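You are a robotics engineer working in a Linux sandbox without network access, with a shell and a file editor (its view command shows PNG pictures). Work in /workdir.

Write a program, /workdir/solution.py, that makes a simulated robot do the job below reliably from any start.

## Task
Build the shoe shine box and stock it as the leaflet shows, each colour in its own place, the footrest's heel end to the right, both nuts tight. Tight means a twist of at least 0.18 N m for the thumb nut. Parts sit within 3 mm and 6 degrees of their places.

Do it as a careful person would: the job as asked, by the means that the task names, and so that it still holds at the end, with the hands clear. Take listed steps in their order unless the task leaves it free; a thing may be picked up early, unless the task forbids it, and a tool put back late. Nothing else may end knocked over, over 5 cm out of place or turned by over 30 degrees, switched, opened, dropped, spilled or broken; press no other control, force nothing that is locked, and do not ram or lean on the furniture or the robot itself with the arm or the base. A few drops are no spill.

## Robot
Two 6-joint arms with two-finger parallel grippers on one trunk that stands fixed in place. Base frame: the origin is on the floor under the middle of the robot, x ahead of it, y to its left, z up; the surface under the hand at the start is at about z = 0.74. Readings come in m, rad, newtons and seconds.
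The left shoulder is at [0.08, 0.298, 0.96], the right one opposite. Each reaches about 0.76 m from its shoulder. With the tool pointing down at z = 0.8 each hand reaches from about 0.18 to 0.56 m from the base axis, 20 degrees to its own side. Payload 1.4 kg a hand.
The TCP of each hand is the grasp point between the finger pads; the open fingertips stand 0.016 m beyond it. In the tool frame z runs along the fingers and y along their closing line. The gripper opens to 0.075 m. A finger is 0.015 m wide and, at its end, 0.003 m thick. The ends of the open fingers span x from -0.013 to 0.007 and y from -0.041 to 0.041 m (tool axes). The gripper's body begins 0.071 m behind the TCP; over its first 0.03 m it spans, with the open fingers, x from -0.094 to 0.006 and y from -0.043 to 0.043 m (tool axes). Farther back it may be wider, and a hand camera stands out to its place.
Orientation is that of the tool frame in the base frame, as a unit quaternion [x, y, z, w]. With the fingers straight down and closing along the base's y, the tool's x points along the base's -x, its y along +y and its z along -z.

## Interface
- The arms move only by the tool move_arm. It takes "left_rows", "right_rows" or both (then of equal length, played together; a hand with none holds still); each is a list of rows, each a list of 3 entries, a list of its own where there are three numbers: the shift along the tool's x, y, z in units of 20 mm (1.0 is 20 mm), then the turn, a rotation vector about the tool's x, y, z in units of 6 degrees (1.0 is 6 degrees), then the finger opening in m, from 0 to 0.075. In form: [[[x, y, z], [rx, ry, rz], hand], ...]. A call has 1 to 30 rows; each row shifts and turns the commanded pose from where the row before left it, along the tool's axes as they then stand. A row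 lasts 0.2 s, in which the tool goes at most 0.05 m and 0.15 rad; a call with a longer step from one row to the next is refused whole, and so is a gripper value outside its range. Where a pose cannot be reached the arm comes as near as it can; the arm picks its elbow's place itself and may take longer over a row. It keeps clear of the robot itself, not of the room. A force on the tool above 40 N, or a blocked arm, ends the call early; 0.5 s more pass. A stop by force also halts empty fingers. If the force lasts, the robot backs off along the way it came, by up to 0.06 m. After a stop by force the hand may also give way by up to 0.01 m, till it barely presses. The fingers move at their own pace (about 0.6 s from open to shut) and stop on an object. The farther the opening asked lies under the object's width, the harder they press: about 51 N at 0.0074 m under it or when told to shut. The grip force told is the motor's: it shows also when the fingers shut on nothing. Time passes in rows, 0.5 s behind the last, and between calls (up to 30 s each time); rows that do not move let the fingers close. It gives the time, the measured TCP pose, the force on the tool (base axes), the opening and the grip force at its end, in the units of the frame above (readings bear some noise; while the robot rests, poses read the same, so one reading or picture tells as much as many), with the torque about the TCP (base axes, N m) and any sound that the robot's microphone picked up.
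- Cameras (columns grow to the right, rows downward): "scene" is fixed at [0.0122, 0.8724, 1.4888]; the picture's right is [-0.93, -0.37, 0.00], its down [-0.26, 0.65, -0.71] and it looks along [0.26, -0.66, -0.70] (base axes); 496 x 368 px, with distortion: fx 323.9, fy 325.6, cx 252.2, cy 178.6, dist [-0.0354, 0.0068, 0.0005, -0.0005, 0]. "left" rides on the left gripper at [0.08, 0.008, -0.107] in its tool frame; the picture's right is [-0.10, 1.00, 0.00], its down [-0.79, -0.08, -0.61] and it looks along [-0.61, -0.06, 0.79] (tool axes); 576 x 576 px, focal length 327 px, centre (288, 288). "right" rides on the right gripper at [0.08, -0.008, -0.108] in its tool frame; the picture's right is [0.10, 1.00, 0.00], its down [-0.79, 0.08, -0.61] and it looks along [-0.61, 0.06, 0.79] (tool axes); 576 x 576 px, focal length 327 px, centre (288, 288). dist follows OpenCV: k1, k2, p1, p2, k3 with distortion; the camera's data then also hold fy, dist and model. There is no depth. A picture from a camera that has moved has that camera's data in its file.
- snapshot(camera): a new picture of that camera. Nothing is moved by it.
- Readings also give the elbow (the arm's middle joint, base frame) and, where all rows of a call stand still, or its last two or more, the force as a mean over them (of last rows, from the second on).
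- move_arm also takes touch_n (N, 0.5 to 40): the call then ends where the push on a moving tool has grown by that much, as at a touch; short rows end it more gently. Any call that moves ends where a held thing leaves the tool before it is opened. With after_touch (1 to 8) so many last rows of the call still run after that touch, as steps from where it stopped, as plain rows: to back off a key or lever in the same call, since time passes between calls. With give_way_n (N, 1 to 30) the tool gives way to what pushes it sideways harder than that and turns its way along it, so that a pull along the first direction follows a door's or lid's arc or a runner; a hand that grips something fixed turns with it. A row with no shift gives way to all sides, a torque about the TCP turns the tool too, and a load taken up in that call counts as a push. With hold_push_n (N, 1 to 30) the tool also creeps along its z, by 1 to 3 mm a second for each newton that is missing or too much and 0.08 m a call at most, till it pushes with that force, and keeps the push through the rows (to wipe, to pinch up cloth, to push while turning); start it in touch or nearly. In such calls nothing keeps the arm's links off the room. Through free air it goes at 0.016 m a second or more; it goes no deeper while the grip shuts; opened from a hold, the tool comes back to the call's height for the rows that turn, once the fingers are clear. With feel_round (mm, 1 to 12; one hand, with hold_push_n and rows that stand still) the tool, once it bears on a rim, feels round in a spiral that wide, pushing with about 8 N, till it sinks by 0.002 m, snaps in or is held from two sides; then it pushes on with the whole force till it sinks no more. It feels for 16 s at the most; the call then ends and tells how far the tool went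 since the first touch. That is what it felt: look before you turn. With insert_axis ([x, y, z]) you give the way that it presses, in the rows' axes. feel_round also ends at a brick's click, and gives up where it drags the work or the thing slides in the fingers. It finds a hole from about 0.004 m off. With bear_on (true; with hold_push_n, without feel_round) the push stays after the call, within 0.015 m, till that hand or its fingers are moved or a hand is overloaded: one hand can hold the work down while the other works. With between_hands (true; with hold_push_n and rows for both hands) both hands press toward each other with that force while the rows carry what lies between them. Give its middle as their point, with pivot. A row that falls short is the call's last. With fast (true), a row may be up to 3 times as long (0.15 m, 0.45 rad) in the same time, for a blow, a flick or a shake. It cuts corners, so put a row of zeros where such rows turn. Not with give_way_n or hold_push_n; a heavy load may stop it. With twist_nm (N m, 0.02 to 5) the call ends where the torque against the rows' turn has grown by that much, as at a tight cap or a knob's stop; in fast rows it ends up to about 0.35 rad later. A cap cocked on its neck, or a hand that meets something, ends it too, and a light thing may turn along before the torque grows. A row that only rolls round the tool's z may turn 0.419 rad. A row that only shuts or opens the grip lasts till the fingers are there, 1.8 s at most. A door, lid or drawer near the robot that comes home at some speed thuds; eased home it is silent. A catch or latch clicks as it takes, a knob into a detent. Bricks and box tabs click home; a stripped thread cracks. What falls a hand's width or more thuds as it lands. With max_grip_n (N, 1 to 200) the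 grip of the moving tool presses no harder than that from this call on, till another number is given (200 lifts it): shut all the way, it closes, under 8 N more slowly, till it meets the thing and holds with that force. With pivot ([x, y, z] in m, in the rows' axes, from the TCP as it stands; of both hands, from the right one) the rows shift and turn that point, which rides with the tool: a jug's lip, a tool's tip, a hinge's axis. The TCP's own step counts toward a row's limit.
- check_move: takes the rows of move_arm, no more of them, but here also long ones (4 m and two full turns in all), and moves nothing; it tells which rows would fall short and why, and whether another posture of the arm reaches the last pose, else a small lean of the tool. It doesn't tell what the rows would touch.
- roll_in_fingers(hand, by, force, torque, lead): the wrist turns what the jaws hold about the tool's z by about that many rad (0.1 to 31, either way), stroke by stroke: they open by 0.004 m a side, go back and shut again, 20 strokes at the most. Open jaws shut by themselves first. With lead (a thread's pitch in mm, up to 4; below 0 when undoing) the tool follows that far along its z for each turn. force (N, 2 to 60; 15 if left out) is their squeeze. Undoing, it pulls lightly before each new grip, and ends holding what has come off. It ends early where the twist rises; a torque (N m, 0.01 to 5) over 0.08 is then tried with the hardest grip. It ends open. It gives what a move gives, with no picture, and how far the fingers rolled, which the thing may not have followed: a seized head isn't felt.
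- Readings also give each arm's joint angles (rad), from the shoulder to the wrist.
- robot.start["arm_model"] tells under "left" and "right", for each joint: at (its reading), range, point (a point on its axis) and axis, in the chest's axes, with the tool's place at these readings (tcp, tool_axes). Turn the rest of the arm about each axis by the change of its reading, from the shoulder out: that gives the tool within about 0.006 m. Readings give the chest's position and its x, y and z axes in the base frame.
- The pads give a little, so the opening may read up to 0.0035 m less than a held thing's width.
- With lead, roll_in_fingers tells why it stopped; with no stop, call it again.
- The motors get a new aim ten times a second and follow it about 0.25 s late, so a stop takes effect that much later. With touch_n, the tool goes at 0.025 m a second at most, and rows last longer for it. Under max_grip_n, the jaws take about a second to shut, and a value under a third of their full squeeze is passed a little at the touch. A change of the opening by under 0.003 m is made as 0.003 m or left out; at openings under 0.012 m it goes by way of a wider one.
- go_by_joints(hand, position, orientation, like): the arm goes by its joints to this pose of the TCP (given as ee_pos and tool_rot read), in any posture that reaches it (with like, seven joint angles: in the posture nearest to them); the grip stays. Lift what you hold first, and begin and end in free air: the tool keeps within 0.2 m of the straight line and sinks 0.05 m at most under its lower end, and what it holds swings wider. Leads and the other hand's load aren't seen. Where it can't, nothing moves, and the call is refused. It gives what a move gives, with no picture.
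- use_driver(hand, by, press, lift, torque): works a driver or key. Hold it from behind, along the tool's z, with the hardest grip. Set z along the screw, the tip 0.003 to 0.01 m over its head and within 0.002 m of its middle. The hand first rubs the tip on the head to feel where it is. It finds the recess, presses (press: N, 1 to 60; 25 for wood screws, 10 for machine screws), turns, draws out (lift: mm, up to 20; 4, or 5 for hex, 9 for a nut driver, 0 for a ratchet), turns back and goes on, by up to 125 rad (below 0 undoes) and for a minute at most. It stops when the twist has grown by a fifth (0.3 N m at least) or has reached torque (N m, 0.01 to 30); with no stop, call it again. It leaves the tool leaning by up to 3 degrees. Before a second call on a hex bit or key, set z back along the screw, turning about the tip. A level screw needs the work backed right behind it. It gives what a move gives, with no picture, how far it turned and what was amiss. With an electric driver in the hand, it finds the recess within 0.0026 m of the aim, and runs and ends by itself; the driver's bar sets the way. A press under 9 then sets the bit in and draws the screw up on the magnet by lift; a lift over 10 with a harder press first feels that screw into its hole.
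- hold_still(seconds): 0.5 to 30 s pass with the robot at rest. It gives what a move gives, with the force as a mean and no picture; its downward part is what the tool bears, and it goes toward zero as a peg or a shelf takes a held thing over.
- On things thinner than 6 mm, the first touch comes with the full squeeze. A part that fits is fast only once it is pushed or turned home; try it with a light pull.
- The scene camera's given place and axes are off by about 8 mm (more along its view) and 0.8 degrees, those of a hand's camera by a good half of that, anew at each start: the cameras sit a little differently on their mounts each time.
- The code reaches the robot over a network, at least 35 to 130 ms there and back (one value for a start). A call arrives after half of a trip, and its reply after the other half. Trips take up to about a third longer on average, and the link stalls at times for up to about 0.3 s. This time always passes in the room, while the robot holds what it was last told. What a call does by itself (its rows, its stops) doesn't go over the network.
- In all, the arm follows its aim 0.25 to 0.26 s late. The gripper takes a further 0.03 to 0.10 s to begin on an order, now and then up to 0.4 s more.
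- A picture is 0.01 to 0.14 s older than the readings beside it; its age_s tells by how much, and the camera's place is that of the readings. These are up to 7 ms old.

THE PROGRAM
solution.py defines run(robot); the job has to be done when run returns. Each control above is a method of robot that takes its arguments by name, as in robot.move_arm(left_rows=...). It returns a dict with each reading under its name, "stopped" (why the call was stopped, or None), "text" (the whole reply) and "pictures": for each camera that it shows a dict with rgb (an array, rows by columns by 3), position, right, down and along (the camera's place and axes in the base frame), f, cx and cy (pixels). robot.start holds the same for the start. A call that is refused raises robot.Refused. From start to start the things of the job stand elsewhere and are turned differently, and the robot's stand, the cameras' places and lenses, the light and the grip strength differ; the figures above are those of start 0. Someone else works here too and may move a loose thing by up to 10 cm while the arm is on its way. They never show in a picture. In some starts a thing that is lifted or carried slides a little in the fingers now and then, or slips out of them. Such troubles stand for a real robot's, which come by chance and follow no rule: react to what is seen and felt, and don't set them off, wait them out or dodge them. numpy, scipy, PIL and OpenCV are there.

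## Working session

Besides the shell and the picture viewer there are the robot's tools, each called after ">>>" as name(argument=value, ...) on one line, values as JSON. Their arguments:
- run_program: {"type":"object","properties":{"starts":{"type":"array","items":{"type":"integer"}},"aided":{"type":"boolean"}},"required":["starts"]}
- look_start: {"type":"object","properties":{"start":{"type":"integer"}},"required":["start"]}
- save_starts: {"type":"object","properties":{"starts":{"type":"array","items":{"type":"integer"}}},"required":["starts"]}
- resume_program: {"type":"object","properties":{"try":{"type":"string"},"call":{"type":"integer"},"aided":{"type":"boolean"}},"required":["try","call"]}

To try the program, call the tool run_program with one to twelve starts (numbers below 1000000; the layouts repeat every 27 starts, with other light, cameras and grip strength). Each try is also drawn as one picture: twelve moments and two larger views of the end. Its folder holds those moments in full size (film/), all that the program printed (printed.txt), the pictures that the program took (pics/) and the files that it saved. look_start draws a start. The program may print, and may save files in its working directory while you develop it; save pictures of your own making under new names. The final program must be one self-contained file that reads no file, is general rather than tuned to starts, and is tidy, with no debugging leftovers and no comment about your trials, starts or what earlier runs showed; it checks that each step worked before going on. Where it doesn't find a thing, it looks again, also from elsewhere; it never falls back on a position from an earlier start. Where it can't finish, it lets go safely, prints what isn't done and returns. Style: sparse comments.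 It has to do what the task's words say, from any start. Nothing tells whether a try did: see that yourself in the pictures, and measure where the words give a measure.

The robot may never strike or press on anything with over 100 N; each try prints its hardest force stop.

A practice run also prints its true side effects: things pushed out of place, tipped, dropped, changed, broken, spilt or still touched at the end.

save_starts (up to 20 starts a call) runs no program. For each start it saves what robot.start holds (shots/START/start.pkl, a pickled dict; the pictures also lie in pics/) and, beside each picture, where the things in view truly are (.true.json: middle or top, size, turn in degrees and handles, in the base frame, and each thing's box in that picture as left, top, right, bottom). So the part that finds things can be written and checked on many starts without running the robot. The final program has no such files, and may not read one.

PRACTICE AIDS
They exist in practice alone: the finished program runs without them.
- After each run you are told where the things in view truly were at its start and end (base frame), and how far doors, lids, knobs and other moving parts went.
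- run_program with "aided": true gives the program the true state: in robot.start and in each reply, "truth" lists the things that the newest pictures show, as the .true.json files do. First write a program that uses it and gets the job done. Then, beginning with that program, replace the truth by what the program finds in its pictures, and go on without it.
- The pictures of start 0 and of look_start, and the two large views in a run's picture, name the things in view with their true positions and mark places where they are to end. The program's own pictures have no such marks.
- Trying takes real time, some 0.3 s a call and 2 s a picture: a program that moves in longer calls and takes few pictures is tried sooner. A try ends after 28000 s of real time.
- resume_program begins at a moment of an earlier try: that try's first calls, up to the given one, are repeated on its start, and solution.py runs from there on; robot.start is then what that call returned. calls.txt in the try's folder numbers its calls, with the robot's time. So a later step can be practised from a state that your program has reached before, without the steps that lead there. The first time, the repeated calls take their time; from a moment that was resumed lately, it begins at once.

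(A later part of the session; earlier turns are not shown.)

```bash
cd /workdir && cat src/f_world.py
```

```text
# ---------------------------------------------------------------- what stands where

def spread(across, up, tilt, yaw):
    """A pose covariance from spreads in mm and degrees."""
    return np.diag([across * MM, across * MM, up * MM, tilt * DEG, tilt * DEG, yaw * DEG]) ** 2


MAP = 400, 250
ROUND, TILTS = 24, (-28, -14, -7, 0, 7, 14, 21, 28, 35, 42, 49, 56, 62, 67)
COLOURS = {('brush', 'black'): 'black', ('brush', 'brown'): 'chestnut', ('brush', 'natural'): 'beech',
           ('carton', 'blue'): 'blue', ('carton', 'green'): 'green',
           ('jar', 'black'): 'black', ('jar', 'brown'): 'mocha', ('jar', 'oxblood'): 'oxblood', ('jar', 'neutral'): 'cream',
           ('dauber', 'black'): 'black', ('dauber', 'natural'): 'beech'}


def along(yaw, width, places, heights, y=0):
    """Grasps (x, y, z, yaw, width, cost) along a line of a part, the best first; in mm and degrees."""
    return [(x, y, z, yaw, width, 0.1 * (i + j) + 0.002 * width) for i, x in enumerate(places) for j, z in enumerate(heights)]


def both_ways(holds):
    return holds + [(-x, -y, z, yaw + 180, width, cost) for x, y, z, yaw, width, cost in holds]


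# For each kind: its shape, its turns of symmetry, the squeeze that it bears and its grasps.
KINDS = {'box': (make_box, 1, 200, both_ways(along(0, 66, (0, 50, -50, 100, -100), (29,), -62.5)
                                             + along(0, 9, (0, 75, -75, 100, -100), (29,), 92.5)
                                             + along(90, 9, (58,), (29,), 135.5) + along(90, 9, (58,), (29,), -135.5))),
         'footrest': (make_footrest, 1, 200, both_ways(along(0, 50, (0, -30, 30, -60, 60), (3, 7)))),
         'flask': (make_flask, 2, 30, along(0, 48, (0, -12, -27), (42, 48, 54))),
         'brush': (make_brush, 2, 200, along(0, 48, (0, -12, -25), (40.5, 42.5))),
         'carton': (make_carton, 2, 10, along(0, 48, (0, -12, -27), (42, 48, 54))),
         'jar': (make_jar, ROUND, 200, along(0, 40, (0,), (32, 37, 41))),
         'upright': (make_upright, 2, 200, along(90, 16, (0,), (80, 92, 102)) + along(0, 50, (0,), (80, 92, 102))),
         'nut': (make_nut, ROUND, 200, along(0, 25, (0,), (9.5, 11))),
         'long divider': (lambda: make_divider(134.5, (-44.5, 44.5), True), 2, 200, along(0, 5, (0, -20, -70), (15, 21))),
         'short divider': (lambda: make_divider(61.5, (0,), False), 2, 200, along(0, 5, (15, -28, -34), (16, 23))),
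         'dauber': (make_dauber, ROUND, 200, along(0, 24, (0,), (62, 65)))}

# Where a part that has fallen over can be pinched from any side: x, z, the axis across, the width, and the fingertips' depth.
PINCHES = {'footrest': [(x, 6, 1, 50, 5) for x in (-100, -40, 40, 100)] + [(x, 6, 2, 12, 9) for x in (-142, 40, 142)],
           'flask': [(x, z, 1, 48, 7) for x in (-22, 22) for z in (15, 45)] + [(x, 31.7, 2, 63.5, -6) for x in (-27, 27)],
           'brush': [(x, 37, 1, 48, 7) for x in (-22, 0, 22)] + [(x, 24, 2, 48, -6) for x in (-22, 22)],
           'carton': [(x, z, 1, 48, 7) for x in (-22, 22) for z in (15, 45)] + [(x, 32, 2, 64, -6) for x in (-22, 22)],
           'jar': [(0, z, 1, 40, 7) for z in (9, 23, 37)],
           'upright': [(0, z, k, width, 6) for z in (42, 70, 98) for k, width in ((0, 16), (1, 50))],
           'nut': [(0, 6, 1, 25, 5)],
           'long divider': [(x, 15.2, k, width, depth) for x in (-90, -20, 20, 90) for k, width, depth in ((1, 5, 7), (2, 30.5, 1.2))],
           'short divider': [(x, 15.2, k, width, depth) for x in (-45, -22, 22, 45) for k, width, depth in ((1, 5, 7), (2, 30.5, 1.2))],
           'dauber': [(0, 62, 1, 24, 7)] + [(0, z, 1, 12, 4) for z in (15, 35)]}
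Grips = namedtuple('Grips', 'grasps widths costs')
TIP = 15.4 * MM


class Part(Thing):
    def __init__(self, kind, colour=None):
        make, self.folds, self.squeeze, holds = KINDS[kind]
        super().__init__(f'{colour} {kind}' if colour else kind, make(), COLOURS.get((kind, colour)))
        self.kind, self.seat, self.last = kind, None, None
        self.twins = np.array([flat(0, 0, 0, 2 * math.pi * k / self.folds) for k in range(self.folds)])
        rows = [(flat(0, 0, z * MM, yaw * DEG) @ tool_down(x * MM, y * MM, 0, 0, tilt) @ frame(-PAD * EZ), width * MM,
                 cost + 0.5 * (tilt / 40) ** 2 + 0.003 * abs(tilt))
                for x, y, z, yaw, width, cost in holds for tilt in TILTS]
        self.usual = Grips(*map(np.array, zip(*rows)))
        for x, z, k, width, depth in PINCHES.get(kind, ()):
            for side, angle in itertools.product((1, -1)[:1 + (self.folds != ROUND)], range(0, 360, 15)):
                across = np.eye(3)[k] * side
                ahead = turn(across * angle * DEG) @ np.eye(3)[k - 1]
                rows.append((frame((x * MM, 0, z * MM), np.c_[cross(across, ahead), across, ahead]) @ frame((depth * MM - TIP) * EZ), width * MM, 0.8))
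        self.spare = Grips(*map(np.array, zip(*rows)))

    @property
    def upright(self):
        return self.pose[2, 2] > 0.97

    @property
    def holder(self):
        return self.parent if isinstance(self.parent, Arm) else None

    def doubt(self, across, up, tilt, yaw):
        return spread(across, up, tilt, 0 if self.folds == ROUND and self.local is not None and self.upright else yaw)


def cell_of(points):
    return tuple(np.clip(np.rint((points[..., k] + at) / 0.004), 0, n - 1).astype(np.int32) for k, at, n in zip((1, 0), (0.8, 0), MAP))


def make_kit():
    return ([Part('footrest'), Part('flask')] + [Part(*key) for key in COLOURS if key[0] != 'dauber']
            + [Part(kind) for kind in ('upright', 'nut') * 2 + ('long divider',) + ('short divider',) * 2]
            + [Part('dauber', colour) for colour in ('natural', 'black')])


class World:
    """The robot, the things around it and what the pictures tell of them."""

    CELL = 0.005

    def __init__(self, robot):
        self.robot = robot
        self.left, self.right = self.arms = [Arm(name, self) for name in ('left', 'right')]
        self.box, self.leaflet = Part('box'), Thing('leaflet', make_leaflet())
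        self.trays = [Thing('parts tray', make_tray(123, PARTS_HOLDERS)), Thing('stock tray', make_tray(138.3, STOCK_HOLDERS))]
        self.parts = make_kit()
        self.things = [self.box, self.leaflet] + self.trays + self.parts
        self.belief = Belief(self.arms, self.things + [arm.hand for arm in self.arms])

    def call(self, control, **arguments):
        reply = getattr(self.robot, control)(**arguments)
        for arm in self.arms:
            arm.read(reply)
        return reply

    def other(self, arm):
        return self.right if arm is self.left else self.left

    def known(self, *but):
        return [t for t in self.things if t.local is not None and t not in but]

    def put(self, thing, pose, covariance, parent=None):
        thing.parent, thing.local = parent, inv(parent.pose) @ pose if parent else pose
        R = np.kron(np.eye(2), parent.pose[:3, :3] if parent else np.eye(3))
        self.belief.reset(thing.span, R.T @ covariance @ R)

    def loosen(self, thing, covariance):
        R = np.kron(np.eye(2), thing.parent.pose[:3, :3] if thing.parent else np.eye(3))
        self.belief.widen(thing.span, R.T @ covariance @ R)

    def picture(self, arm):
        picture = self.robot.snapshot(camera=arm.name)['pictures'][arm.name]
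        arm.q = arm.sharpened(arm.q, arm.mount[:3, 3], picture['position'], 0.4)
        self.belief.shake(arm)
        return View(arm, picture, [(shape, pose, -6 * MM) for shape, pose in self.other(arm).bodies()])

    def screens(self, thing):
        bodies = [(t.shape, t.pose, 0.25 * MM) for t in self.known(thing)]
        return lambda view: bodies + view.robot(thing is not view.arm.hand)

    def match(self, view, thing, slack=0):
        view.refresh()
        A, S = self.belief.relative(view, thing)
        return A, Match([view], thing.shape, thing.pose, S + slack, self.screens(thing))

    def track(self, view, thing, least=0.55, slack=None):
        """Fit a thing in a picture and learn from it; None where too little of it is in view."""
        A, match = self.match(view, thing)
        if match.count < min(25, 0.15 * thing.shape.edges[:, 13].sum()):
            return None
        if slack is not None and (match.quality < least + 0.2 or match.surprise > 16):
            wider = self.match(view, thing, slack)[1]
            if wider.quality > max(least + 0.05, match.quality + 0.03 - 0.003 * match.surprise):
                self.loosen(thing, slack)
                match = wider
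        log('track', view.arm.name, thing.name, f'q {match.quality:.2f} n {match.count:.0f} s {match.surprise:.0f}', match.nudge * 1e3)
        if match.quality < least or match.surprise > 45:
            return False
        self.belief.absorb(A, match)
        view.refresh()
        return True

    def refit(self, view, thing, starts, S):
        """Move the thing to where it fits best near one of the starts, if that is clearly better than where it is."""
        stay = self.match(view, thing)[1]
        if stay.quality > 0.85:
            return False
        best = max((Match([view], thing.shape, T, S, self.screens(thing)) for T in starts), key=lambda m: m.quality * m.count / (m.count + 8))
        moved = best.quality > max(0.5, stay.quality + 0.12) and best.count > 0.4 * stay.count
        if moved:
            log('REFIT', thing.name, f'q {stay.quality:.2f} -> {best.quality:.2f}', offset(best.pose, thing.pose) * 1e3)
            self.put(thing, best.pose, S * 0.2, thing.parent)
        return moved

    def ground(self, xy):
        on_tray = [np.all(np.abs(apply(inv(t.pose), (*xy, TABLE))[:2]) < t.shape.hi[:2]) for t in self.trays if t.local is not None]
        return TRAY if any(on_tray) else TABLE

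    def relief(self, *but):
        """The height of what stands on the table, cell by cell."""
        top = np.full(MAP, TABLE, np.float32)
        for hull in sorted((apply(t.pose, h) for t in self.known(*but) if not isinstance(t.parent, Arm) for h in t.shape.hulls),
                           key=lambda h: h[:, 2].max()):
            cv2.fillConvexPoly(top, cv2.convexHull(np.stack(cell_of(hull)[::-1], 1)), float(hull[:, 2].max()))
        return top

    def floor_plan(self, *but):
        """A function that tells how far points of the table top are from its front edge and from all that stands on it."""
        free = (self.relief(*but) < TRAY + 0.003).astype(np.uint8)
        front = apply(self.aisle, [(x, y, 0) for x in (-0.19, -2) for y in (-2, 2)])
        cv2.fillConvexPoly(free, cv2.convexHull(np.rint((front[:, :2] + (0, 0.8)) / 0.004).astype(np.int32)), 0)
        gaps = cv2.distanceTransform(free, cv2.DIST_L2, 5) * 0.004
        return lambda points: gaps[cell_of(points)]

    def layers(self, thing, views, corner, size):
        """A function that gives, for each level, how much the views agree on the thing's colours in each cell."""
        evidence = [v.evidence(thing, self.known(thing, *self.trays)) for v in views]

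        @cache
        def layer(level):
            total = sum(v.on_plane(e, shifted(corner, level * 0.004 * EZ), self.CELL, size) for v, e in zip(views, evidence))
            return np.pad(np.exp((total[..., 0] - 0.06 * len(views)) / (total[..., 1] + 0.05 * len(views))) - 0.2, 50)
        return layer

    def tumbles(self, part, views, around, reach, most):
        """Like guesses, for a part that may lie any way up on whatever stands around a point."""
        rng, top, n = np.random.default_rng(len(views)), self.relief(part), int((2.5 * reach + part.shape.reach) / self.CELL)
        corner = flat(*(around[:2] - n * self.CELL), TABLE)
        layer = self.layers(part, views, corner, (2 * n, 2 * n))
        volume = np.array([layer(k) for k in range(55)])
        skin, inside, halo = (p - part.shape.middle for p in (part.shape.skin[:70], part.shape.probes[0], part.shape.halo))

        def mean(points):
            i, j, k = np.moveaxis(np.rint((points - corner[:3, 3]) / (self.CELL, self.CELL, 0.004)).astype(int) + (50, 50, 0), -1, 0)
            return (volume[np.clip(k, 0, 54), np.clip(j, 0, 2 * n + 99), np.clip(i, 0, 2 * n + 99)] * (k >= 0)).mean(1)

        count = 20000
        faces = np.array([about(0, a * math.pi / 2) for a in (0, 0, 1, 2, 3)] + [about(1, a * math.pi / 2) for a in (1, 3)])
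        rest, lean = faces[rng.integers(7, size=count)], rng.normal(size=(count, 3)) * rng.choice([0, 0, 0.15, 0.45], (count, 1))
        lean[:, 2] = rng.uniform(-math.pi, math.pi, count)
        xy = around[:2] + rng.normal(size=(count, 2)) * reach * rng.choice([0.4, 1], (count, 1))
        for step in (0.012, 0.008, 0.005, 0.003, 0):
            T = np.tile(np.eye(4), (len(xy), 1, 1))
            T[:, :2, 3], T[:, :3, :3] = xy, about(2, lean[:, 2]) @ about(1, lean[:, 1]) @ about(0, lean[:, 0]) @ rest
            points = carried(T, skin)
            T[:, 2, 3] = (top[cell_of(points)] - points[..., 2]).max(1)
            points = carried(T, inside)
            scores = mean(points) - 0.6 * mean(carried(T, halo)) - 0.04 * np.linalg.norm(xy - around[:2], axis=1) / reach
            scores -= 0.03 * np.minimum(np.abs(lean[:, :2]).sum(1) / 0.1, 1)
            marks = np.c_[points.mean(1), points.std(1), 0.015 * T[:, 2, 2]]
            order, kept = np.argsort(-scores)[:3000], []
            while len(order) and len(kept) < (150 if step else most):
                kept.append(order[0])
                order = order[np.linalg.norm(marks[order] - marks[order[0]], axis=1) > 0.009]
            if step:
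                k = np.repeat(kept, 40)
                noise = rng.normal(size=(len(k), 5)) * step * (np.arange(len(k)) % 40 > 0)[:, None]
                noise[:, 2:4] *= rng.random((len(k), 1)) < 0.5
                xy, lean, rest = xy[k] + noise[:, :2], lean[k] + noise[:, 2:] / part.shape.reach, rest[k]
        return [(float(scores[k]), T[k] @ frame(-part.shape.middle)) for k in kept]

    def guesses(self, thing, views, rests, yaws, window, most):
        """Poses at which the pictures have the thing's colours, the likeliest first."""
        origin, x0, x1, y0, y1 = window
        corner = flat(*apply(origin, (x0, y0, 0))[:2], 0, yaw_of(origin))
        size = int((x1 - x0) / self.CELL), int((y1 - y0) / self.CELL)
        layer = self.layers(thing, views, corner, size)

        def mean(points):
            cells = np.rint(points / (self.CELL, self.CELL, 0.004)).astype(int) + (50, 50, 0)
            return sum(layer(k)[j:j + size[1], i:i + size[0]] for i, j, k in cells) / len(cells)

        inside, beside = thing.shape.probes
        poses = [flat(0, 0, 0, yaw) @ rest for rest in rests for yaw in yaws]
        scores = np.array([mean(apply(T, inside)) - 0.8 * mean(apply(T, beside)) for T in poses])
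        middles = np.array([apply(T, thing.shape.middle) for T in poses])
        corners = np.array([apply(T, inside) for T in poses]) - middles[:, None]
        found = []
        while len(found) < most and scores.max() > 0.06:
            k, j, i = np.unravel_index(scores.argmax(), scores.shape)
            found.append((float(scores[k, j, i]), corner @ shifted(poses[k], (i * self.CELL, j * self.CELL, 0))))
            apart = [np.linalg.norm(corners - corners[k] * (s, s, 1), axis=2).max(1) for s in (1, -1)[:1 + (thing.folds > 1)]]
            for n in np.flatnonzero(np.min(apart, 0) < 0.5 * thing.shape.reach):
                u, v = np.rint((middles[k, :2] - middles[n, :2]) / self.CELL).astype(int) + (i, j)
                cv2.circle(scores[n], (int(u), int(v)), int(2 + thing.shape.reach / 0.025), 0, -1)
        return found

    def tint(self, thing, pose, views, paint=None):
        """From 0 to 1, how well the thing's surface would have its colours at this pose."""
        screens = self.screens(thing)
        found = [v.likeness(paint or thing.paint_of(p))[pixels] for v in views
                 for p, pixels in v.patches(thing.shape, pose, screens(v)) if not paint or p == 'own']
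        found = np.concatenate(found + [np.zeros(3)])
        return float(found.mean())

    def best_views(self, thing, pose, views, most):
        screens, points = self.screens(thing), apply(pose, thing.shape.probes[0])
        worth = [v.sees(points, screens(v)).mean() ** 2 / norm(v.eye - pose[:3, 3]) for v in views]
        return [views[k] for k in np.argsort(worth)[::-1][:most] if worth[k] > 0.2]

    def collides(self, thing, pose):
        points = apply(pose, thing.shape.skin)
        return any((t.shape.distance(apply(inv(t.pose), points)) < -2.5 * MM).mean() > 0.08 for t in self.known(thing))

    def find(self, part, views, window, around=None, reach=0.0):
        """Search the pictures for a part that stands in the window or lies around a point; tells whether it was found."""
        part.parent = part.local = None
        size, turns = norm(part.shape.hi[:2]), part.folds != ROUND
        steps = 2 * int(math.pi * size / part.folds / 0.008) + 2 if turns else 1
        rest = flat(0, 0, TRAY + (0.008 if part.kind == 'footrest' else 0.001))
        standing = self.guesses(part, views, [rest], np.arange(steps) * 2 * math.pi / part.folds / steps, window, 9)
        searches = [(standing, spread(4, 2.5, 1.2, turns * min(14, 0.4 / size)))]
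        if reach:
            searches.append((self.tumbles(part, views, around, reach, 16), spread(4, 3, *[min(9, 0.3 / part.shape.reach)] * 2)))
        best = 0.3, None
        for leads, S in searches:
            bar = -1
            for score, pose in leads:
                if score < bar:
                    break
                near, M = self.best_views(part, pose, views, 4), moved_to(pose[:3, 3], apply(pose, part.shape.middle))
                match = Match(near, part.shape, pose, M @ S @ M.T, self.screens(part))
                if match.count < 15 or self.collides(part, match.pose):
                    continue
                tint = self.tint(part, match.pose, near)
                merit = match.quality * tint ** 0.75 * (0.8 + 0.4 * score) * match.count / (match.count + 10)
                log('find', part.name, f'{score:.2f} q {match.quality:.2f} n {match.count:.0f} tint {tint:.2f} m {merit:.2f}', match.pose[:3, 3] * 1e3, match.pose[:3, 2], yaw_of(match.pose) / DEG)
                if merit > best[0] + 0.02 * (leads is not standing):
                    best, bar = (merit, match.pose), score * (merit + 0.15) * (leads is standing)
        if best[1] is not None:
            self.put(part, best[1], spread(1.5, 1, 1, 2 * (turns or best[1][2, 2] < 0.97)))
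        return best[1] is not None

    def revisit(self, views, things):
        """Learn from earlier pictures, those that are surest of their place first."""
        now, left = [(arm.q, arm.slack) for arm in self.arms], list(views)

        def recall(view):
            view.arm.q, view.arm.slack = view.q, view.slack
            self.belief.shake(view.arm)
            view.refresh()
            seen = view.sees(apply(self.box.pose, self.box.shape.skin), view.robot()).mean()
            return seen / math.sqrt(np.trace(self.belief.relative(view, self.box)[1][:3, :3]))

        while left:
            view = max(left, key=recall)
            left.remove(view)
            recall(view)
            view.fitted = any([self.track(view, thing, 0.5) for thing in things(view)])
        for arm, (q, slack) in zip(self.arms, now):
            arm.q, arm.slack = q, slack
            self.belief.shake(arm)

    def find_box(self, views):
        best = 70, self.box.local
        leads = [(score, pose, view) for view in views for score, pose in
                 self.guesses(self.box, [view], [flat(0, 0, TABLE)], np.arange(30) * 6 * DEG, (np.eye(4), 0.2, 0.8, -0.4, 0.4), 1)]
        for _, pose, view in sorted(leads, key=lambda lead: -lead[0]):
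            for yaw in (0, math.pi):
                self.box.local = pose @ flat(0, 0, 0, yaw)
                match = Match([view], self.box.shape, self.box.pose, spread(12, 14, 3, 5), self.screens(self.box))
                merit = match.count * (match.quality - 0.6)
                log('box', view.arm.name, f'q {match.quality:.2f} n {match.count:.0f}', match.pose[:3, 3] * 1e3, yaw_of(match.pose) / DEG)
                if merit > best[0]:
                    best = merit, flat(*match.pose[:2, 3], TABLE, yaw_of(match.pose))
            if best[0] > 170:
                break
        self.box.local = best[1]
        if best[0] > 70:
            self.put(self.box, best[1], spread(25, 0, 0, 5))
        return best[0] > 70

    def find_fixtures(self, views):
        """Find the trays and the leaflet, and calibrate the arms on them and on the box."""
        self.revisit(views, lambda v: [v.arm.hand, self.box])
        y = self.box.pose[1, 3]
        for tray, side in zip(self.trays, (1, -1)):
            window = (np.eye(4), 0.15, 0.75, *sorted((y + side * 0.15, y + side * 0.55)))
            trials = []
            for _, pose in self.guesses(tray, views, [flat(0, 0, TABLE)], np.arange(-30, 31, 3) * DEG, window, 3):
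                trials.append(Match(self.best_views(tray, pose, views, 3), tray.shape, pose, spread(9, 1, 0.2, 2), self.screens(tray)))
                log('tray', f'q {trials[-1].quality:.2f} n {trials[-1].count:.0f}', trials[-1].pose[:3, 3] * 1e3, yaw_of(trials[-1].pose) / DEG)
            best = max(trials, key=lambda m: m.quality, default=None)
            if best is None or best.quality < 0.3:
                return False
            self.put(tray, flat(*best.pose[:2, 3], TABLE, yaw_of(best.pose)), spread(5, 0.3, 0, 1))
        for arm in self.arms:
            self.belief.reset(arm.span, np.diag(0.4 * arm.SPREAD) ** 2)
        self.put(self.box, self.box.pose, spread(6, 0, 0, 1))
        self.revisit(views, lambda v: [v.arm.hand, self.box] + self.trays)
        behind = self.aisle @ flat(0.225, 0, 0)
        match = Match(self.best_views(self.box, self.box.pose, views, 6), self.leaflet.shape, behind, spread(25, 1, 0.5, 4),
                      self.screens(self.leaflet))
        log('leaflet', f'q {match.quality:.2f} n {match.count:.0f}', (inv(self.aisle) @ match.pose)[:3, 3] * 1e3, match.nudge[3:] / DEG)
        self.put(self.leaflet, match.pose if match.quality > 0.4 else behind, spread(3, 1, 0.5, 1))
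        return True

    @property
    def aisle(self):
        """The middle of the free strip between the trays, with x along it."""
        ends = [apply(t.pose, (0, -side * t.shape.hi[1], 0)) for t, side in zip(self.trays, (1, -1))]
        return flat(*np.mean(ends, 0)[:2], TABLE, np.mean([yaw_of(t.pose) for t in self.trays]))

    def tell_colours(self, kind, views):
        """Give each found part of a kind the colour that suits the whole set best."""
        parts = [p for p in self.parts if p.kind == kind and p.local is not None and p.parent is None]
        labels = [(p.name, p.colour) for p in parts]
        fit = np.log([[0.02 + self.tint(p, p.pose, views, colour) for _, colour in labels] for p in parts])
        log('colours', kind, np.exp(fit).round(2).tolist())
        for part, k in zip(parts, max(itertools.permutations(range(len(parts))), key=lambda o: fit[np.arange(len(o)), o].sum())):
            part.name, part.colour = labels[k]
```

```bash
cd /workdir && cat src/g_plan.py
```

```text
# ---------------------------------------------------------------- planning

PICK_GAP, FREE_GAP = 0.012, 0.006
Leg = namedtuple('Leg', 'merit arm grasp width skew twin spot taker', defaults=(None, None, (0, 0), np.eye(4), None, None))

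# By how many degrees of lean and yaw the jaws may miss being square; shutting them squares the part.
SKEWS = {kind: tuple(itertools.product((0, -12, 12), (0, -18, 18))) for kind in ('carton', 'flask', 'brush')}
SKEWS['any'] = (0, 0), (-5, 0), (5, 0)


class Trouble(Exception):
    """A step failed, and may be tried again."""


class Lost(Exception):
    """The job cannot go on."""


def least_gap(points, radii, bodies, cap=0.03):
    """For each row of balls, its distance from the table and the (shape, pose) bodies, up to the cap."""
    gaps = np.minimum(points[..., 2] - TABLE - radii, cap)
    radii = np.broadcast_to(radii, gaps.shape)
    lo, hi = points.min((0, 1)) - cap - radii.max(), points.max((0, 1)) + cap + radii.max()
    for shape, pose in bodies:
        middle, half = apply(pose, shape.middle), (shape.hi - shape.lo) / 2
        if np.all(np.abs(middle - (lo + hi) / 2) < (hi - lo) / 2 + np.abs(pose[:3, :3]) @ half):
            local = (points - middle) @ pose[:3, :3]
            out = np.maximum(np.abs(local) - half, 0)
            outer = np.sqrt((out * out).sum(-1))
            near = outer - radii < gaps
            if near.any():
                d = shape.distance(local[near] + shape.middle)
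                gaps[near] = np.minimum(gaps[near], np.where(d > 0, np.maximum(d, outer[near]), d) - radii[near])
    return gaps.min(1)


def skewed(tools, lean, yaw):
    if not lean and not yaw:
        return tools
    pads, tools = tools[..., :3, 3] + PAD * tools[..., :3, 2], np.array(tools)
    heading = about(2, np.arctan2(tools[..., 1, 1], tools[..., 0, 1]))
    tools[..., :3, :3] = about(2, yaw * DEG) @ heading @ about(1, lean * DEG) @ np.swapaxes(heading, -1, -2) @ tools[..., :3, :3]
    tools[..., :3, 3] = pads - PAD * tools[..., :3, 2]
    return tools


def opening_for(width, gap, skew):
    return min(width + gap + 0.0007 * math.hypot(*skew), OPEN)


@cache
def lookout_grid():
    """Joint angles from which a hand's camera overlooks the table."""
    poses = np.array([frame(R=turn(EZ * swing * DEG)) @ tool_down(out, 0, z, yaw, pitch)
                      for swing in range(-65, 61, 12) for out in (0.17, 0.23, 0.29, 0.35, 0.41, 0.47) for z in (0.0, 0.07)
                      for yaw in range(-100, 101, 25) for pitch in (0, 12, 24, 36)])
    angles, room = solve_chain(poses)
    return angles[room > 0.1]


@cache
def make_zone(radius_mm, height_mm):
    s = Shape(None)
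    s.rod(0, 0, 0, height_mm, radius_mm, ends=(0, 0), weight=0)
    return s.done()


@cache
def make_unseen():
    """Where things may stand before they have been found."""
    s = Shape(None)
    s.block(100, 1000, -900, 900, 740, 895, edges=False)
    s.block(640, 1000, -500, 500, 740, 1010, edges=False)
    return s.done()


class Planner(World):
    surveyed, rng = False, np.random.default_rng(0)

    def obstacles(self, arm, *but):
        things = [(t.shape, t.pose) for t in self.known(arm.held, *but)]
        unseen = [] if self.surveyed else [(make_unseen(), np.eye(4))]
        return things + unseen + [(make_trunk(), np.eye(4))] + self.other(arm).bodies()

    def clearance(self, arm, angles, bodies, gap=None):
        """How far the arm, with what it holds, keeps from the bodies at each row of joint angles."""
        T, joints, _ = chain(angles)
        balls = hand_balls(round((arm.gap if gap is None else gap) / MM))
        if arm.held:
            skin = apply(arm.held.local, arm.held.shape.skin[:160])
            balls = np.vstack([balls, np.c_[skin, np.full(len(skin), 2 * MM)]])
        links = [joints[:, 2] + k * (joints[:, 3] - joints[:, 2]) for k in np.linspace(0, 1, 6)]
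        points = np.concatenate([carried(T, balls[:, :3]), np.stack(links, 1)], 1)
        return least_gap(apply(arm.stand, points), np.r_[balls[:, 3], [0.045] * len(links)], bodies)

    def lifted(self, arm, angles, height):
        """Joint angles that hold the hand higher, tipped outward where it must be."""
        T, axis = raised(arm.tool_at(angles), height), chain(angles)[2][1]
        options, room = arm.solve(np.array([nudged(T, np.r_[0, 0, 0, -axis * tip * DEG]) for tip in range(0, 50, 4)]))
        return np.clip(options[np.argmax(np.minimum(room, 0.04))], LIMIT[0] + 0.02, LIMIT[1] - 0.02)

    def route(self, arm, goal, wary=(), margin=0.022):
        """Corners of a free way to the goal's joint angles."""
        start, bodies, rng = arm.angles, self.obstacles(arm) + list(wary), np.random.default_rng(0)
        ends = self.clearance(arm, np.array([start, goal]), bodies)

        def shortfall(vias):
            path = between([start] + vias + [goal])
            way = np.r_[0, np.cumsum(np.linalg.norm(np.diff(chain(path)[0][:, :3, 3], axis=0), axis=1))]
            need = np.minimum(margin, np.minimum(ends[0] + 0.15 * way, ends[1] + 0.15 * (way[-1] - way)) - 0.002)
            return (need - self.clearance(arm, path, bodies)).max()

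        def candidates():
            yield []
            lifts = sorted(itertools.product((0, 0.025, 0.05, 0.09, 0.14), repeat=2), key=sum)[1:]
            for a, b in lifts:
                yield [self.lifted(arm, angles, h) for angles, h in ((start, a), (goal, b)) if h]
            for _ in range(120):
                a, b = (self.lifted(arm, angles, rng.uniform(0, 0.15)) for angles in (start, goal))
                middle = np.clip((a + b) / 2 + rng.normal(size=6) * (0.3, 0.25, 0.2, 0.15, 0.1, 0.4), LIMIT[0] + 0.05, LIMIT[1] - 0.05)
                yield [a, self.lifted(arm, middle, rng.uniform(0, 0.08)), b]

        best = margin - 0.007, None
        for vias in candidates():
            best = min(best, (shortfall(vias), vias), key=lambda b: b[0])
            if best[0] <= 0:
                break
        if best[1] is None and wary:
            return self.route(arm, goal)
        if best[1] is None:
            raise Trouble(f'no free way for the {arm.name} arm')
        return np.array(best[1] + [goal])

    def lookout(self, arm, points, views, near):
        """Joint angles from which the points are best seen in a way that the views do not yet show."""
        angles = lookout_grid()
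        tools = arm.tool_at(angles)
        cameras = tools @ arm.lens
        rays = points - cameras[:, None, :3, 3]
        x, far = rays @ cameras[:, :3, :3], np.linalg.norm(rays, axis=2)
        u, v = (x[..., k] / np.maximum(x[..., 2], 0.01) for k in (0, 1))
        worth = ((np.abs(u) < 0.8) & (v > -0.8) & (v < np.where(np.abs(u) < 0.17, 0.25, -0.17))) / np.maximum(far, near) ** 1.5
        novelty = np.ones_like(worth)
        for view in views:
            angle = np.arccos(np.clip((rays * unit(points - view.eye)).sum(2) / far, -1, 1))
            novelty *= 1 - view.sees(points, view.robot(), 15) * np.clip(0.95 - angle, 0.3, 1)
        merit = (worth * novelty).mean(1) * (1 - 0.04 * np.abs(angles - arm.angles).sum(1))
        merit[(tools[:, 0, 3] > 0.5) | (tools[:, 1, 3] * arm.side < 0.0)] = 0
        order = np.argsort(-merit)[:60]
        return angles[order[np.argmax(np.minimum(self.clearance(arm, angles[order], self.obstacles(arm)), 0.025))]]

    def hand_fit(self, arm, part, grips, pose, gap, skews=((0, 0),)):
        """For each of the grips, how well it suits the part at this pose (below zero: not at all), and with which skew and twin."""
        square = pose @ part.twins[:, None] @ grips.grasps
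        tools = np.array([skewed(square, *skew) for skew in skews])
        room = np.minimum(arm.solve(tools)[1], arm.solve(raised(tools, 0.03))[1] + 0.03)
        merit = np.where((room > (0.02 if part.holder else 0.05)) & (np.abs(square[..., 2, 1]) < 0.7), 0.3 + np.minimum(room, 0.3), -1.0)
        bodies = [(t.shape, t.pose) for t in self.known(part)] + [(make_trunk(), np.eye(4))] + [(part.shape, pose)] * (len(grips.widths) > 1)
        for k, (lean, yaw) in enumerate(skews):
            for width in np.unique(grips.widths):
                balls = hand_balls(round(opening_for(width, gap, (lean, yaw)) / MM))
                for height, worth in ((0, 70), (0.01, 20), (0.035, 20)):
                    ok = (merit[k] > 0) & (grips.widths == width)
                    if ok.any():
                        free = least_gap(carried(raised(tools[k][ok], height), balls[:, :3]), balls[:, 3] * 1.06, bodies, 0.006)
                        merit[k][ok] = np.where(free > (-0.0015 if part.holder else 0.0009), merit[k][ok] + free * worth, -1)
            merit[k] *= 1 - 0.015 * math.hypot(lean, yaw)
        merit = merit.reshape(-1, len(grips.widths))
        return (merit.max(0), *np.divmod(merit.argmax(0), part.folds))

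    def free_spots(self, part):
        """Poses in which the part can stand clear of everything else."""
        gaps, skin = self.floor_plan(part), part.shape.skin
        yaws = np.arange(0, 2 * math.pi / part.folds - 0.01, math.pi / 6)
        poses = np.array([flat(x, y, 0, yaw) for x in np.arange(0.24, 0.64, 0.02) for y in np.arange(-0.5, 0.51, 0.02) for yaw in yaws])
        poses = poses[gaps(carried(poses, skin[:60])).min(1) > 0.014]
        poses[:, 2, 3] = [self.ground(xy) for xy in poses[:, :2, 3]]
        return poses

    def plan(self, part, end, stops, direct=True):
        """The next leg of the part's way: to the end, to a spot where it is taken anew, or into the other hand."""
        holder, skews = part.holder, SKEWS.get(part.kind, SKEWS['any']) if part.folds != ROUND else ((0, 0),)
        grips = Grips(inv(part.local)[None], np.array([holder.gap]), np.zeros(1)) if holder else part.usual if part.upright else part.spare
        if holder:
            picks = {arm: (np.array([1.0 if arm is holder else -1.0]), [0], [0]) for arm in self.arms}
        else:
            picks = {arm: self.hand_fit(arm, part, grips, part.pose, PICK_GAP, skews) for arm in self.arms}
        ends = {arm: self.hand_fit(arm, part, part.usual, end, FREE_GAP)[0] - part.usual.costs for arm in self.arms}
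        able = [arm for arm in self.arms if picks[arm][0].max() > 0]

        def first_leg(pose, spot):
            legs = [Leg(-9, None)]
            for arm in able:
                (pick, skew, here), (place, _, there) = picks[arm], self.hand_fit(arm, part, grips, pose, FREE_GAP)
                merit = np.where(np.minimum(pick, place) > 0, pick + place - grips.costs, -9)
                k = merit.argmax()
                twin = part.twins[here[k]]
                legs.append(Leg(merit[k], arm, twin @ grips.grasps[k], grips.widths[k], skews[skew[k]], part.twins[there[k]] @ inv(twin), spot))
            return max(legs, key=lambda leg: leg.merit)

        def second_leg(spot):
            fits = [(self.hand_fit(arm, part, part.usual, spot, PICK_GAP)[0], ends[arm]) for arm in self.arms]
            return max(np.where((pick > 0) & (place + part.usual.costs > 0), pick + place, -9).max() for pick, place in fits)

        def reached(arm, poses, grasps):
            return (arm.solve(poses[:, None, None] @ part.twins[::part.folds // 6 or 1, None] @ grasps)[1] > 0.1).any(1)

        leg = first_leg(end, None) if direct else Leg(-9, None)
        best = leg.merit + 0.5, leg
        if leg.merit > (0 if holder else 1.1):
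            return leg
        spots = self.free_spots(part)
        first = second = np.full(len(spots), 9.0)
        for arm in able:
            ok = picks[arm][0] > 0
            first = np.minimum(first, np.where(reached(arm, spots, grips.grasps[ok]), grips.costs[ok], 9).min(1))
        for arm in self.arms:
            ok = ends[arm] + part.usual.costs > 0
            second = np.minimum(second, np.where(reached(arm, spots, part.usual.grasps[ok]), part.usual.costs[ok], 9).min(1, initial=9))
        crowd = np.maximum(0.06 - self.floor_plan(part)(spots[:, :3, 3]), 0)
        detour = sum(np.linalg.norm(spots[:, :2, 3] - T[:2, 3], axis=1) for T in (part.pose, end))
        order = np.argsort(0.5 * first + second + 6 * crowd + detour + self.rng.uniform(0, 0.25, len(spots)))
        for k, spot in enumerate(list(stops) + list(spots[order[:24]])):
            leg = first_leg(spot, spot)
            if leg.merit > -9:
                merit = min(leg.merit + 1.5, second_leg(spot)) + 0.3 * (leg.merit - 1.5) + 0.6 * (k < len(stops))
                best = max(best, (max(merit, -8), leg), key=lambda option: option[0])
        if best[0] <= -8:
            legs = [self.handover(arm, part, grips, picks[arm], skews, ends[self.other(arm)]) for arm in able]
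            best = max([best] + [(leg.merit, leg) for leg in legs], key=lambda option: option[0])
        if best[1].merit <= -9:
            raise Trouble(f'the {part.name} cannot be reached')
        return best[1]

    def handover(self, giver, part, grips, picks, skews, ends):
        """The best leg that holds the part out in the air for the other hand."""
        taker, (pick, skew, here), back = self.other(giver), picks, frame(-0.04 * EZ)
        angles = self.rng.uniform(LIMIT[0] + 0.15, LIMIT[1] - 0.15, (150000, 6))
        tools = giver.tool_at(angles)
        ok = (np.abs(tools[:, :3, 3] - (0.38, 0, 0.97)) < (0.13, 0.16, 0.08)).all(1) & (tools[:, 2, 2] < 0.3)
        angles, tools, options = angles[ok][:1200], tools[ok][:1200], []
        gives, takes = (np.argsort(-merit - self.rng.uniform(0, 0.4, len(merit))) for merit in (pick - grips.costs, ends + 0.1 * -part.usual.costs))
        for k in [k for k in gives if pick[k] > 0][:14]:
            grasp, hand = part.twins[here[k]] @ grips.grasps[k], make_hand(round(grips.widths[k] / MM) + 8)
            for j, twin in itertools.product(takes[:16], part.twins[::part.folds // 8 or 1]):
                D, balls = inv(grasp) @ twin @ part.usual.grasps[j], hand_balls(round((part.usual.widths[j] + PICK_GAP) / MM))
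                points = carried(raised(np.array([D, D @ back, inv(back) @ D]), 2), balls[:, :3])
                free = least_gap(points, balls[:, 3], [(shape, flat(0, 0, 2)) for shape in (hand, make_stalk())], 0.015).min()
                if free > 0.003:
                    room = np.minimum(np.minimum(taker.solve(tools @ D)[1], taker.solve(tools @ D @ back)[1]), giver.solve(tools @ back)[1])
                    for i in np.argsort(-room)[:3]:
                        if room[i] > 0.1:
                            merit = pick[k] - grips.costs[k] + 0.5 * ends[j] + 60 * free + 2 * min(room[i], 0.3)
                            options.append((merit, k, grasp, i, D, part.usual.widths[j]))
        fixed = [(t.shape, t.pose) for t in self.known(part)] + [(make_trunk(), np.eye(4))]
        for merit, k, grasp, i, D, width in sorted(options, key=lambda option: -option[0])[:150]:
            pose, theirs = tools[i] @ inv(grasp), taker.solve(np.array([tools[i] @ D, tools[i] @ D @ back]))[0]
            if min(self.clearance(giver, angles[i:i + 1], fixed)[0], self.clearance(taker, theirs, fixed).min(),
                   self.clearance(taker, theirs, giver.bodies(angles[i])[2:]).min(),
                   least_gap(apply(pose, part.shape.skin)[None], np.zeros(1), fixed)[0]) > 0.025:
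                return Leg(merit, giver, grasp, grips.widths[k], skews[skew[k]], spot=pose, taker=Leg(merit, taker, grasp @ D, width))
        return Leg(-9, None)

    def box_berth(self):
        """The pose, facing the robot, in which both arms reach the box best."""
        gaps, rim = self.floor_plan(self.box, *self.parts), self.box.shape.skin
        poses = self.aisle @ np.array([flat(x, y, 0, yaw * DEG) for x in np.arange(-0.1, 0.1, 0.005)
                                       for y in np.arange(-0.04, 0.041, 0.01) for yaw in range(-114, -65, 4)])
        poses = np.concatenate([poses, [self.box.pose]])
        cost = 60 * np.maximum(0.016 - gaps(carried(poses, rim)).min(1), 0) + np.abs(wrap(
            np.arctan2(poses[:, 1, 0], poses[:, 0, 0]) + math.pi / 2)) ** 2
        for arm in self.arms:
            own, far, front = np.moveaxis(carried(poses, np.array([(-0.153, 0, 0), (0.14, -0.03, 0), (0.12, -0.063, 0)]) * (arm.side, 1, 1)), 1, 0)
            own, far = (np.linalg.norm((p - arm.stand[:3, 3])[:, :2], axis=1) for p in (own, far))
            cost += 150 * np.maximum(own - 0.4, 0) ** 2 + 10 * np.maximum(far - 0.5, 0) ** 2 + 100 * np.maximum(0.32 - front[:, 0], 0) ** 2
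        cost[-1] -= 0.2
        return poses[cost.argmin()]

    def box_path(self, goal, gaps):
        """Poses through which the box slides to the goal, and how far they keep from other things."""
        rng, rim = np.random.default_rng(0), self.box.shape.skin[:200]
        a = np.r_[self.box.pose[:2, 3], yaw_of(self.box.pose)]
        b = np.r_[goal[:2, 3], a[2] + wrap(yaw_of(goal) - a[2])]
        best = -np.inf, None, None
        for trial in range(400):
            spot = apply(self.aisle, rng.normal(size=3) * (0.03, 0.02, 0))[:2]
            vias = [np.r_[spot, a[2] + k * (b[2] - a[2])] for k in np.sort(rng.choice([0, 0.1, 0.25, 0.75, 0.9, 1], trial % 3, False))]
            way = between(np.array([a] + vias + [b]) * (1, 1, 0.16), 0.008)
            poses = np.tile(flat(0, 0, TABLE), (len(way), 1, 1))
            poses[:, :2, 3], poses[:, :3, :3] = way[:, :2], about(2, way[:, 2] / 0.16)
            free = gaps(carried(poses, rim)).min(1)
            least = (free + np.maximum(0.015 - free[0] - 0.002 * np.arange(len(free)), 0)).min()
            merit = min(least, 0.016) + 0.1 * np.minimum(free, 0.03).mean() - 0.0001 * len(way)
            best = max(best, (merit, poses, least), key=lambda row: row[0])
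        return best[1:]

    def box_grip(self, path):
        """The arm and grasp that take the box farthest along the path, and how far."""
        options, (grasps, widths, costs) = [], self.box.usual
        for arm in self.arms:
            fit = self.hand_fit(arm, self.box, self.box.usual, path[0], PICK_GAP)[0] - costs
            room = arm.solve(path[:, None] @ grasps)[1]
            lasts = np.cumprod(room > 0.08, axis=0).sum(0)
            options += [(lasts[k] / len(path) + 0.2 * fit[k], arm, k, lasts[k]) for k in np.flatnonzero((fit > 0) & (lasts > 1))]
        best = 0, None, None, 0
        for merit, arm, k, lasts in sorted(options, key=lambda o: -o[0])[:40]:
            if merit > best[0]:
                angles = arm.solve(path[:lasts] @ grasps[k])[0]
                bodies = [(t.shape, t.pose) for t in self.known(self.box)] + [(make_trunk(), np.eye(4))]
                free = np.cumprod(self.clearance(arm, angles, bodies, widths[k]) > 0.008).sum()
                best = max(best, (merit - (lasts - free) / len(path), arm, k, free), key=lambda o: o[0])
        if best[3] < 2:
            raise Trouble('the box cannot be reached')
        return best[1:]
```

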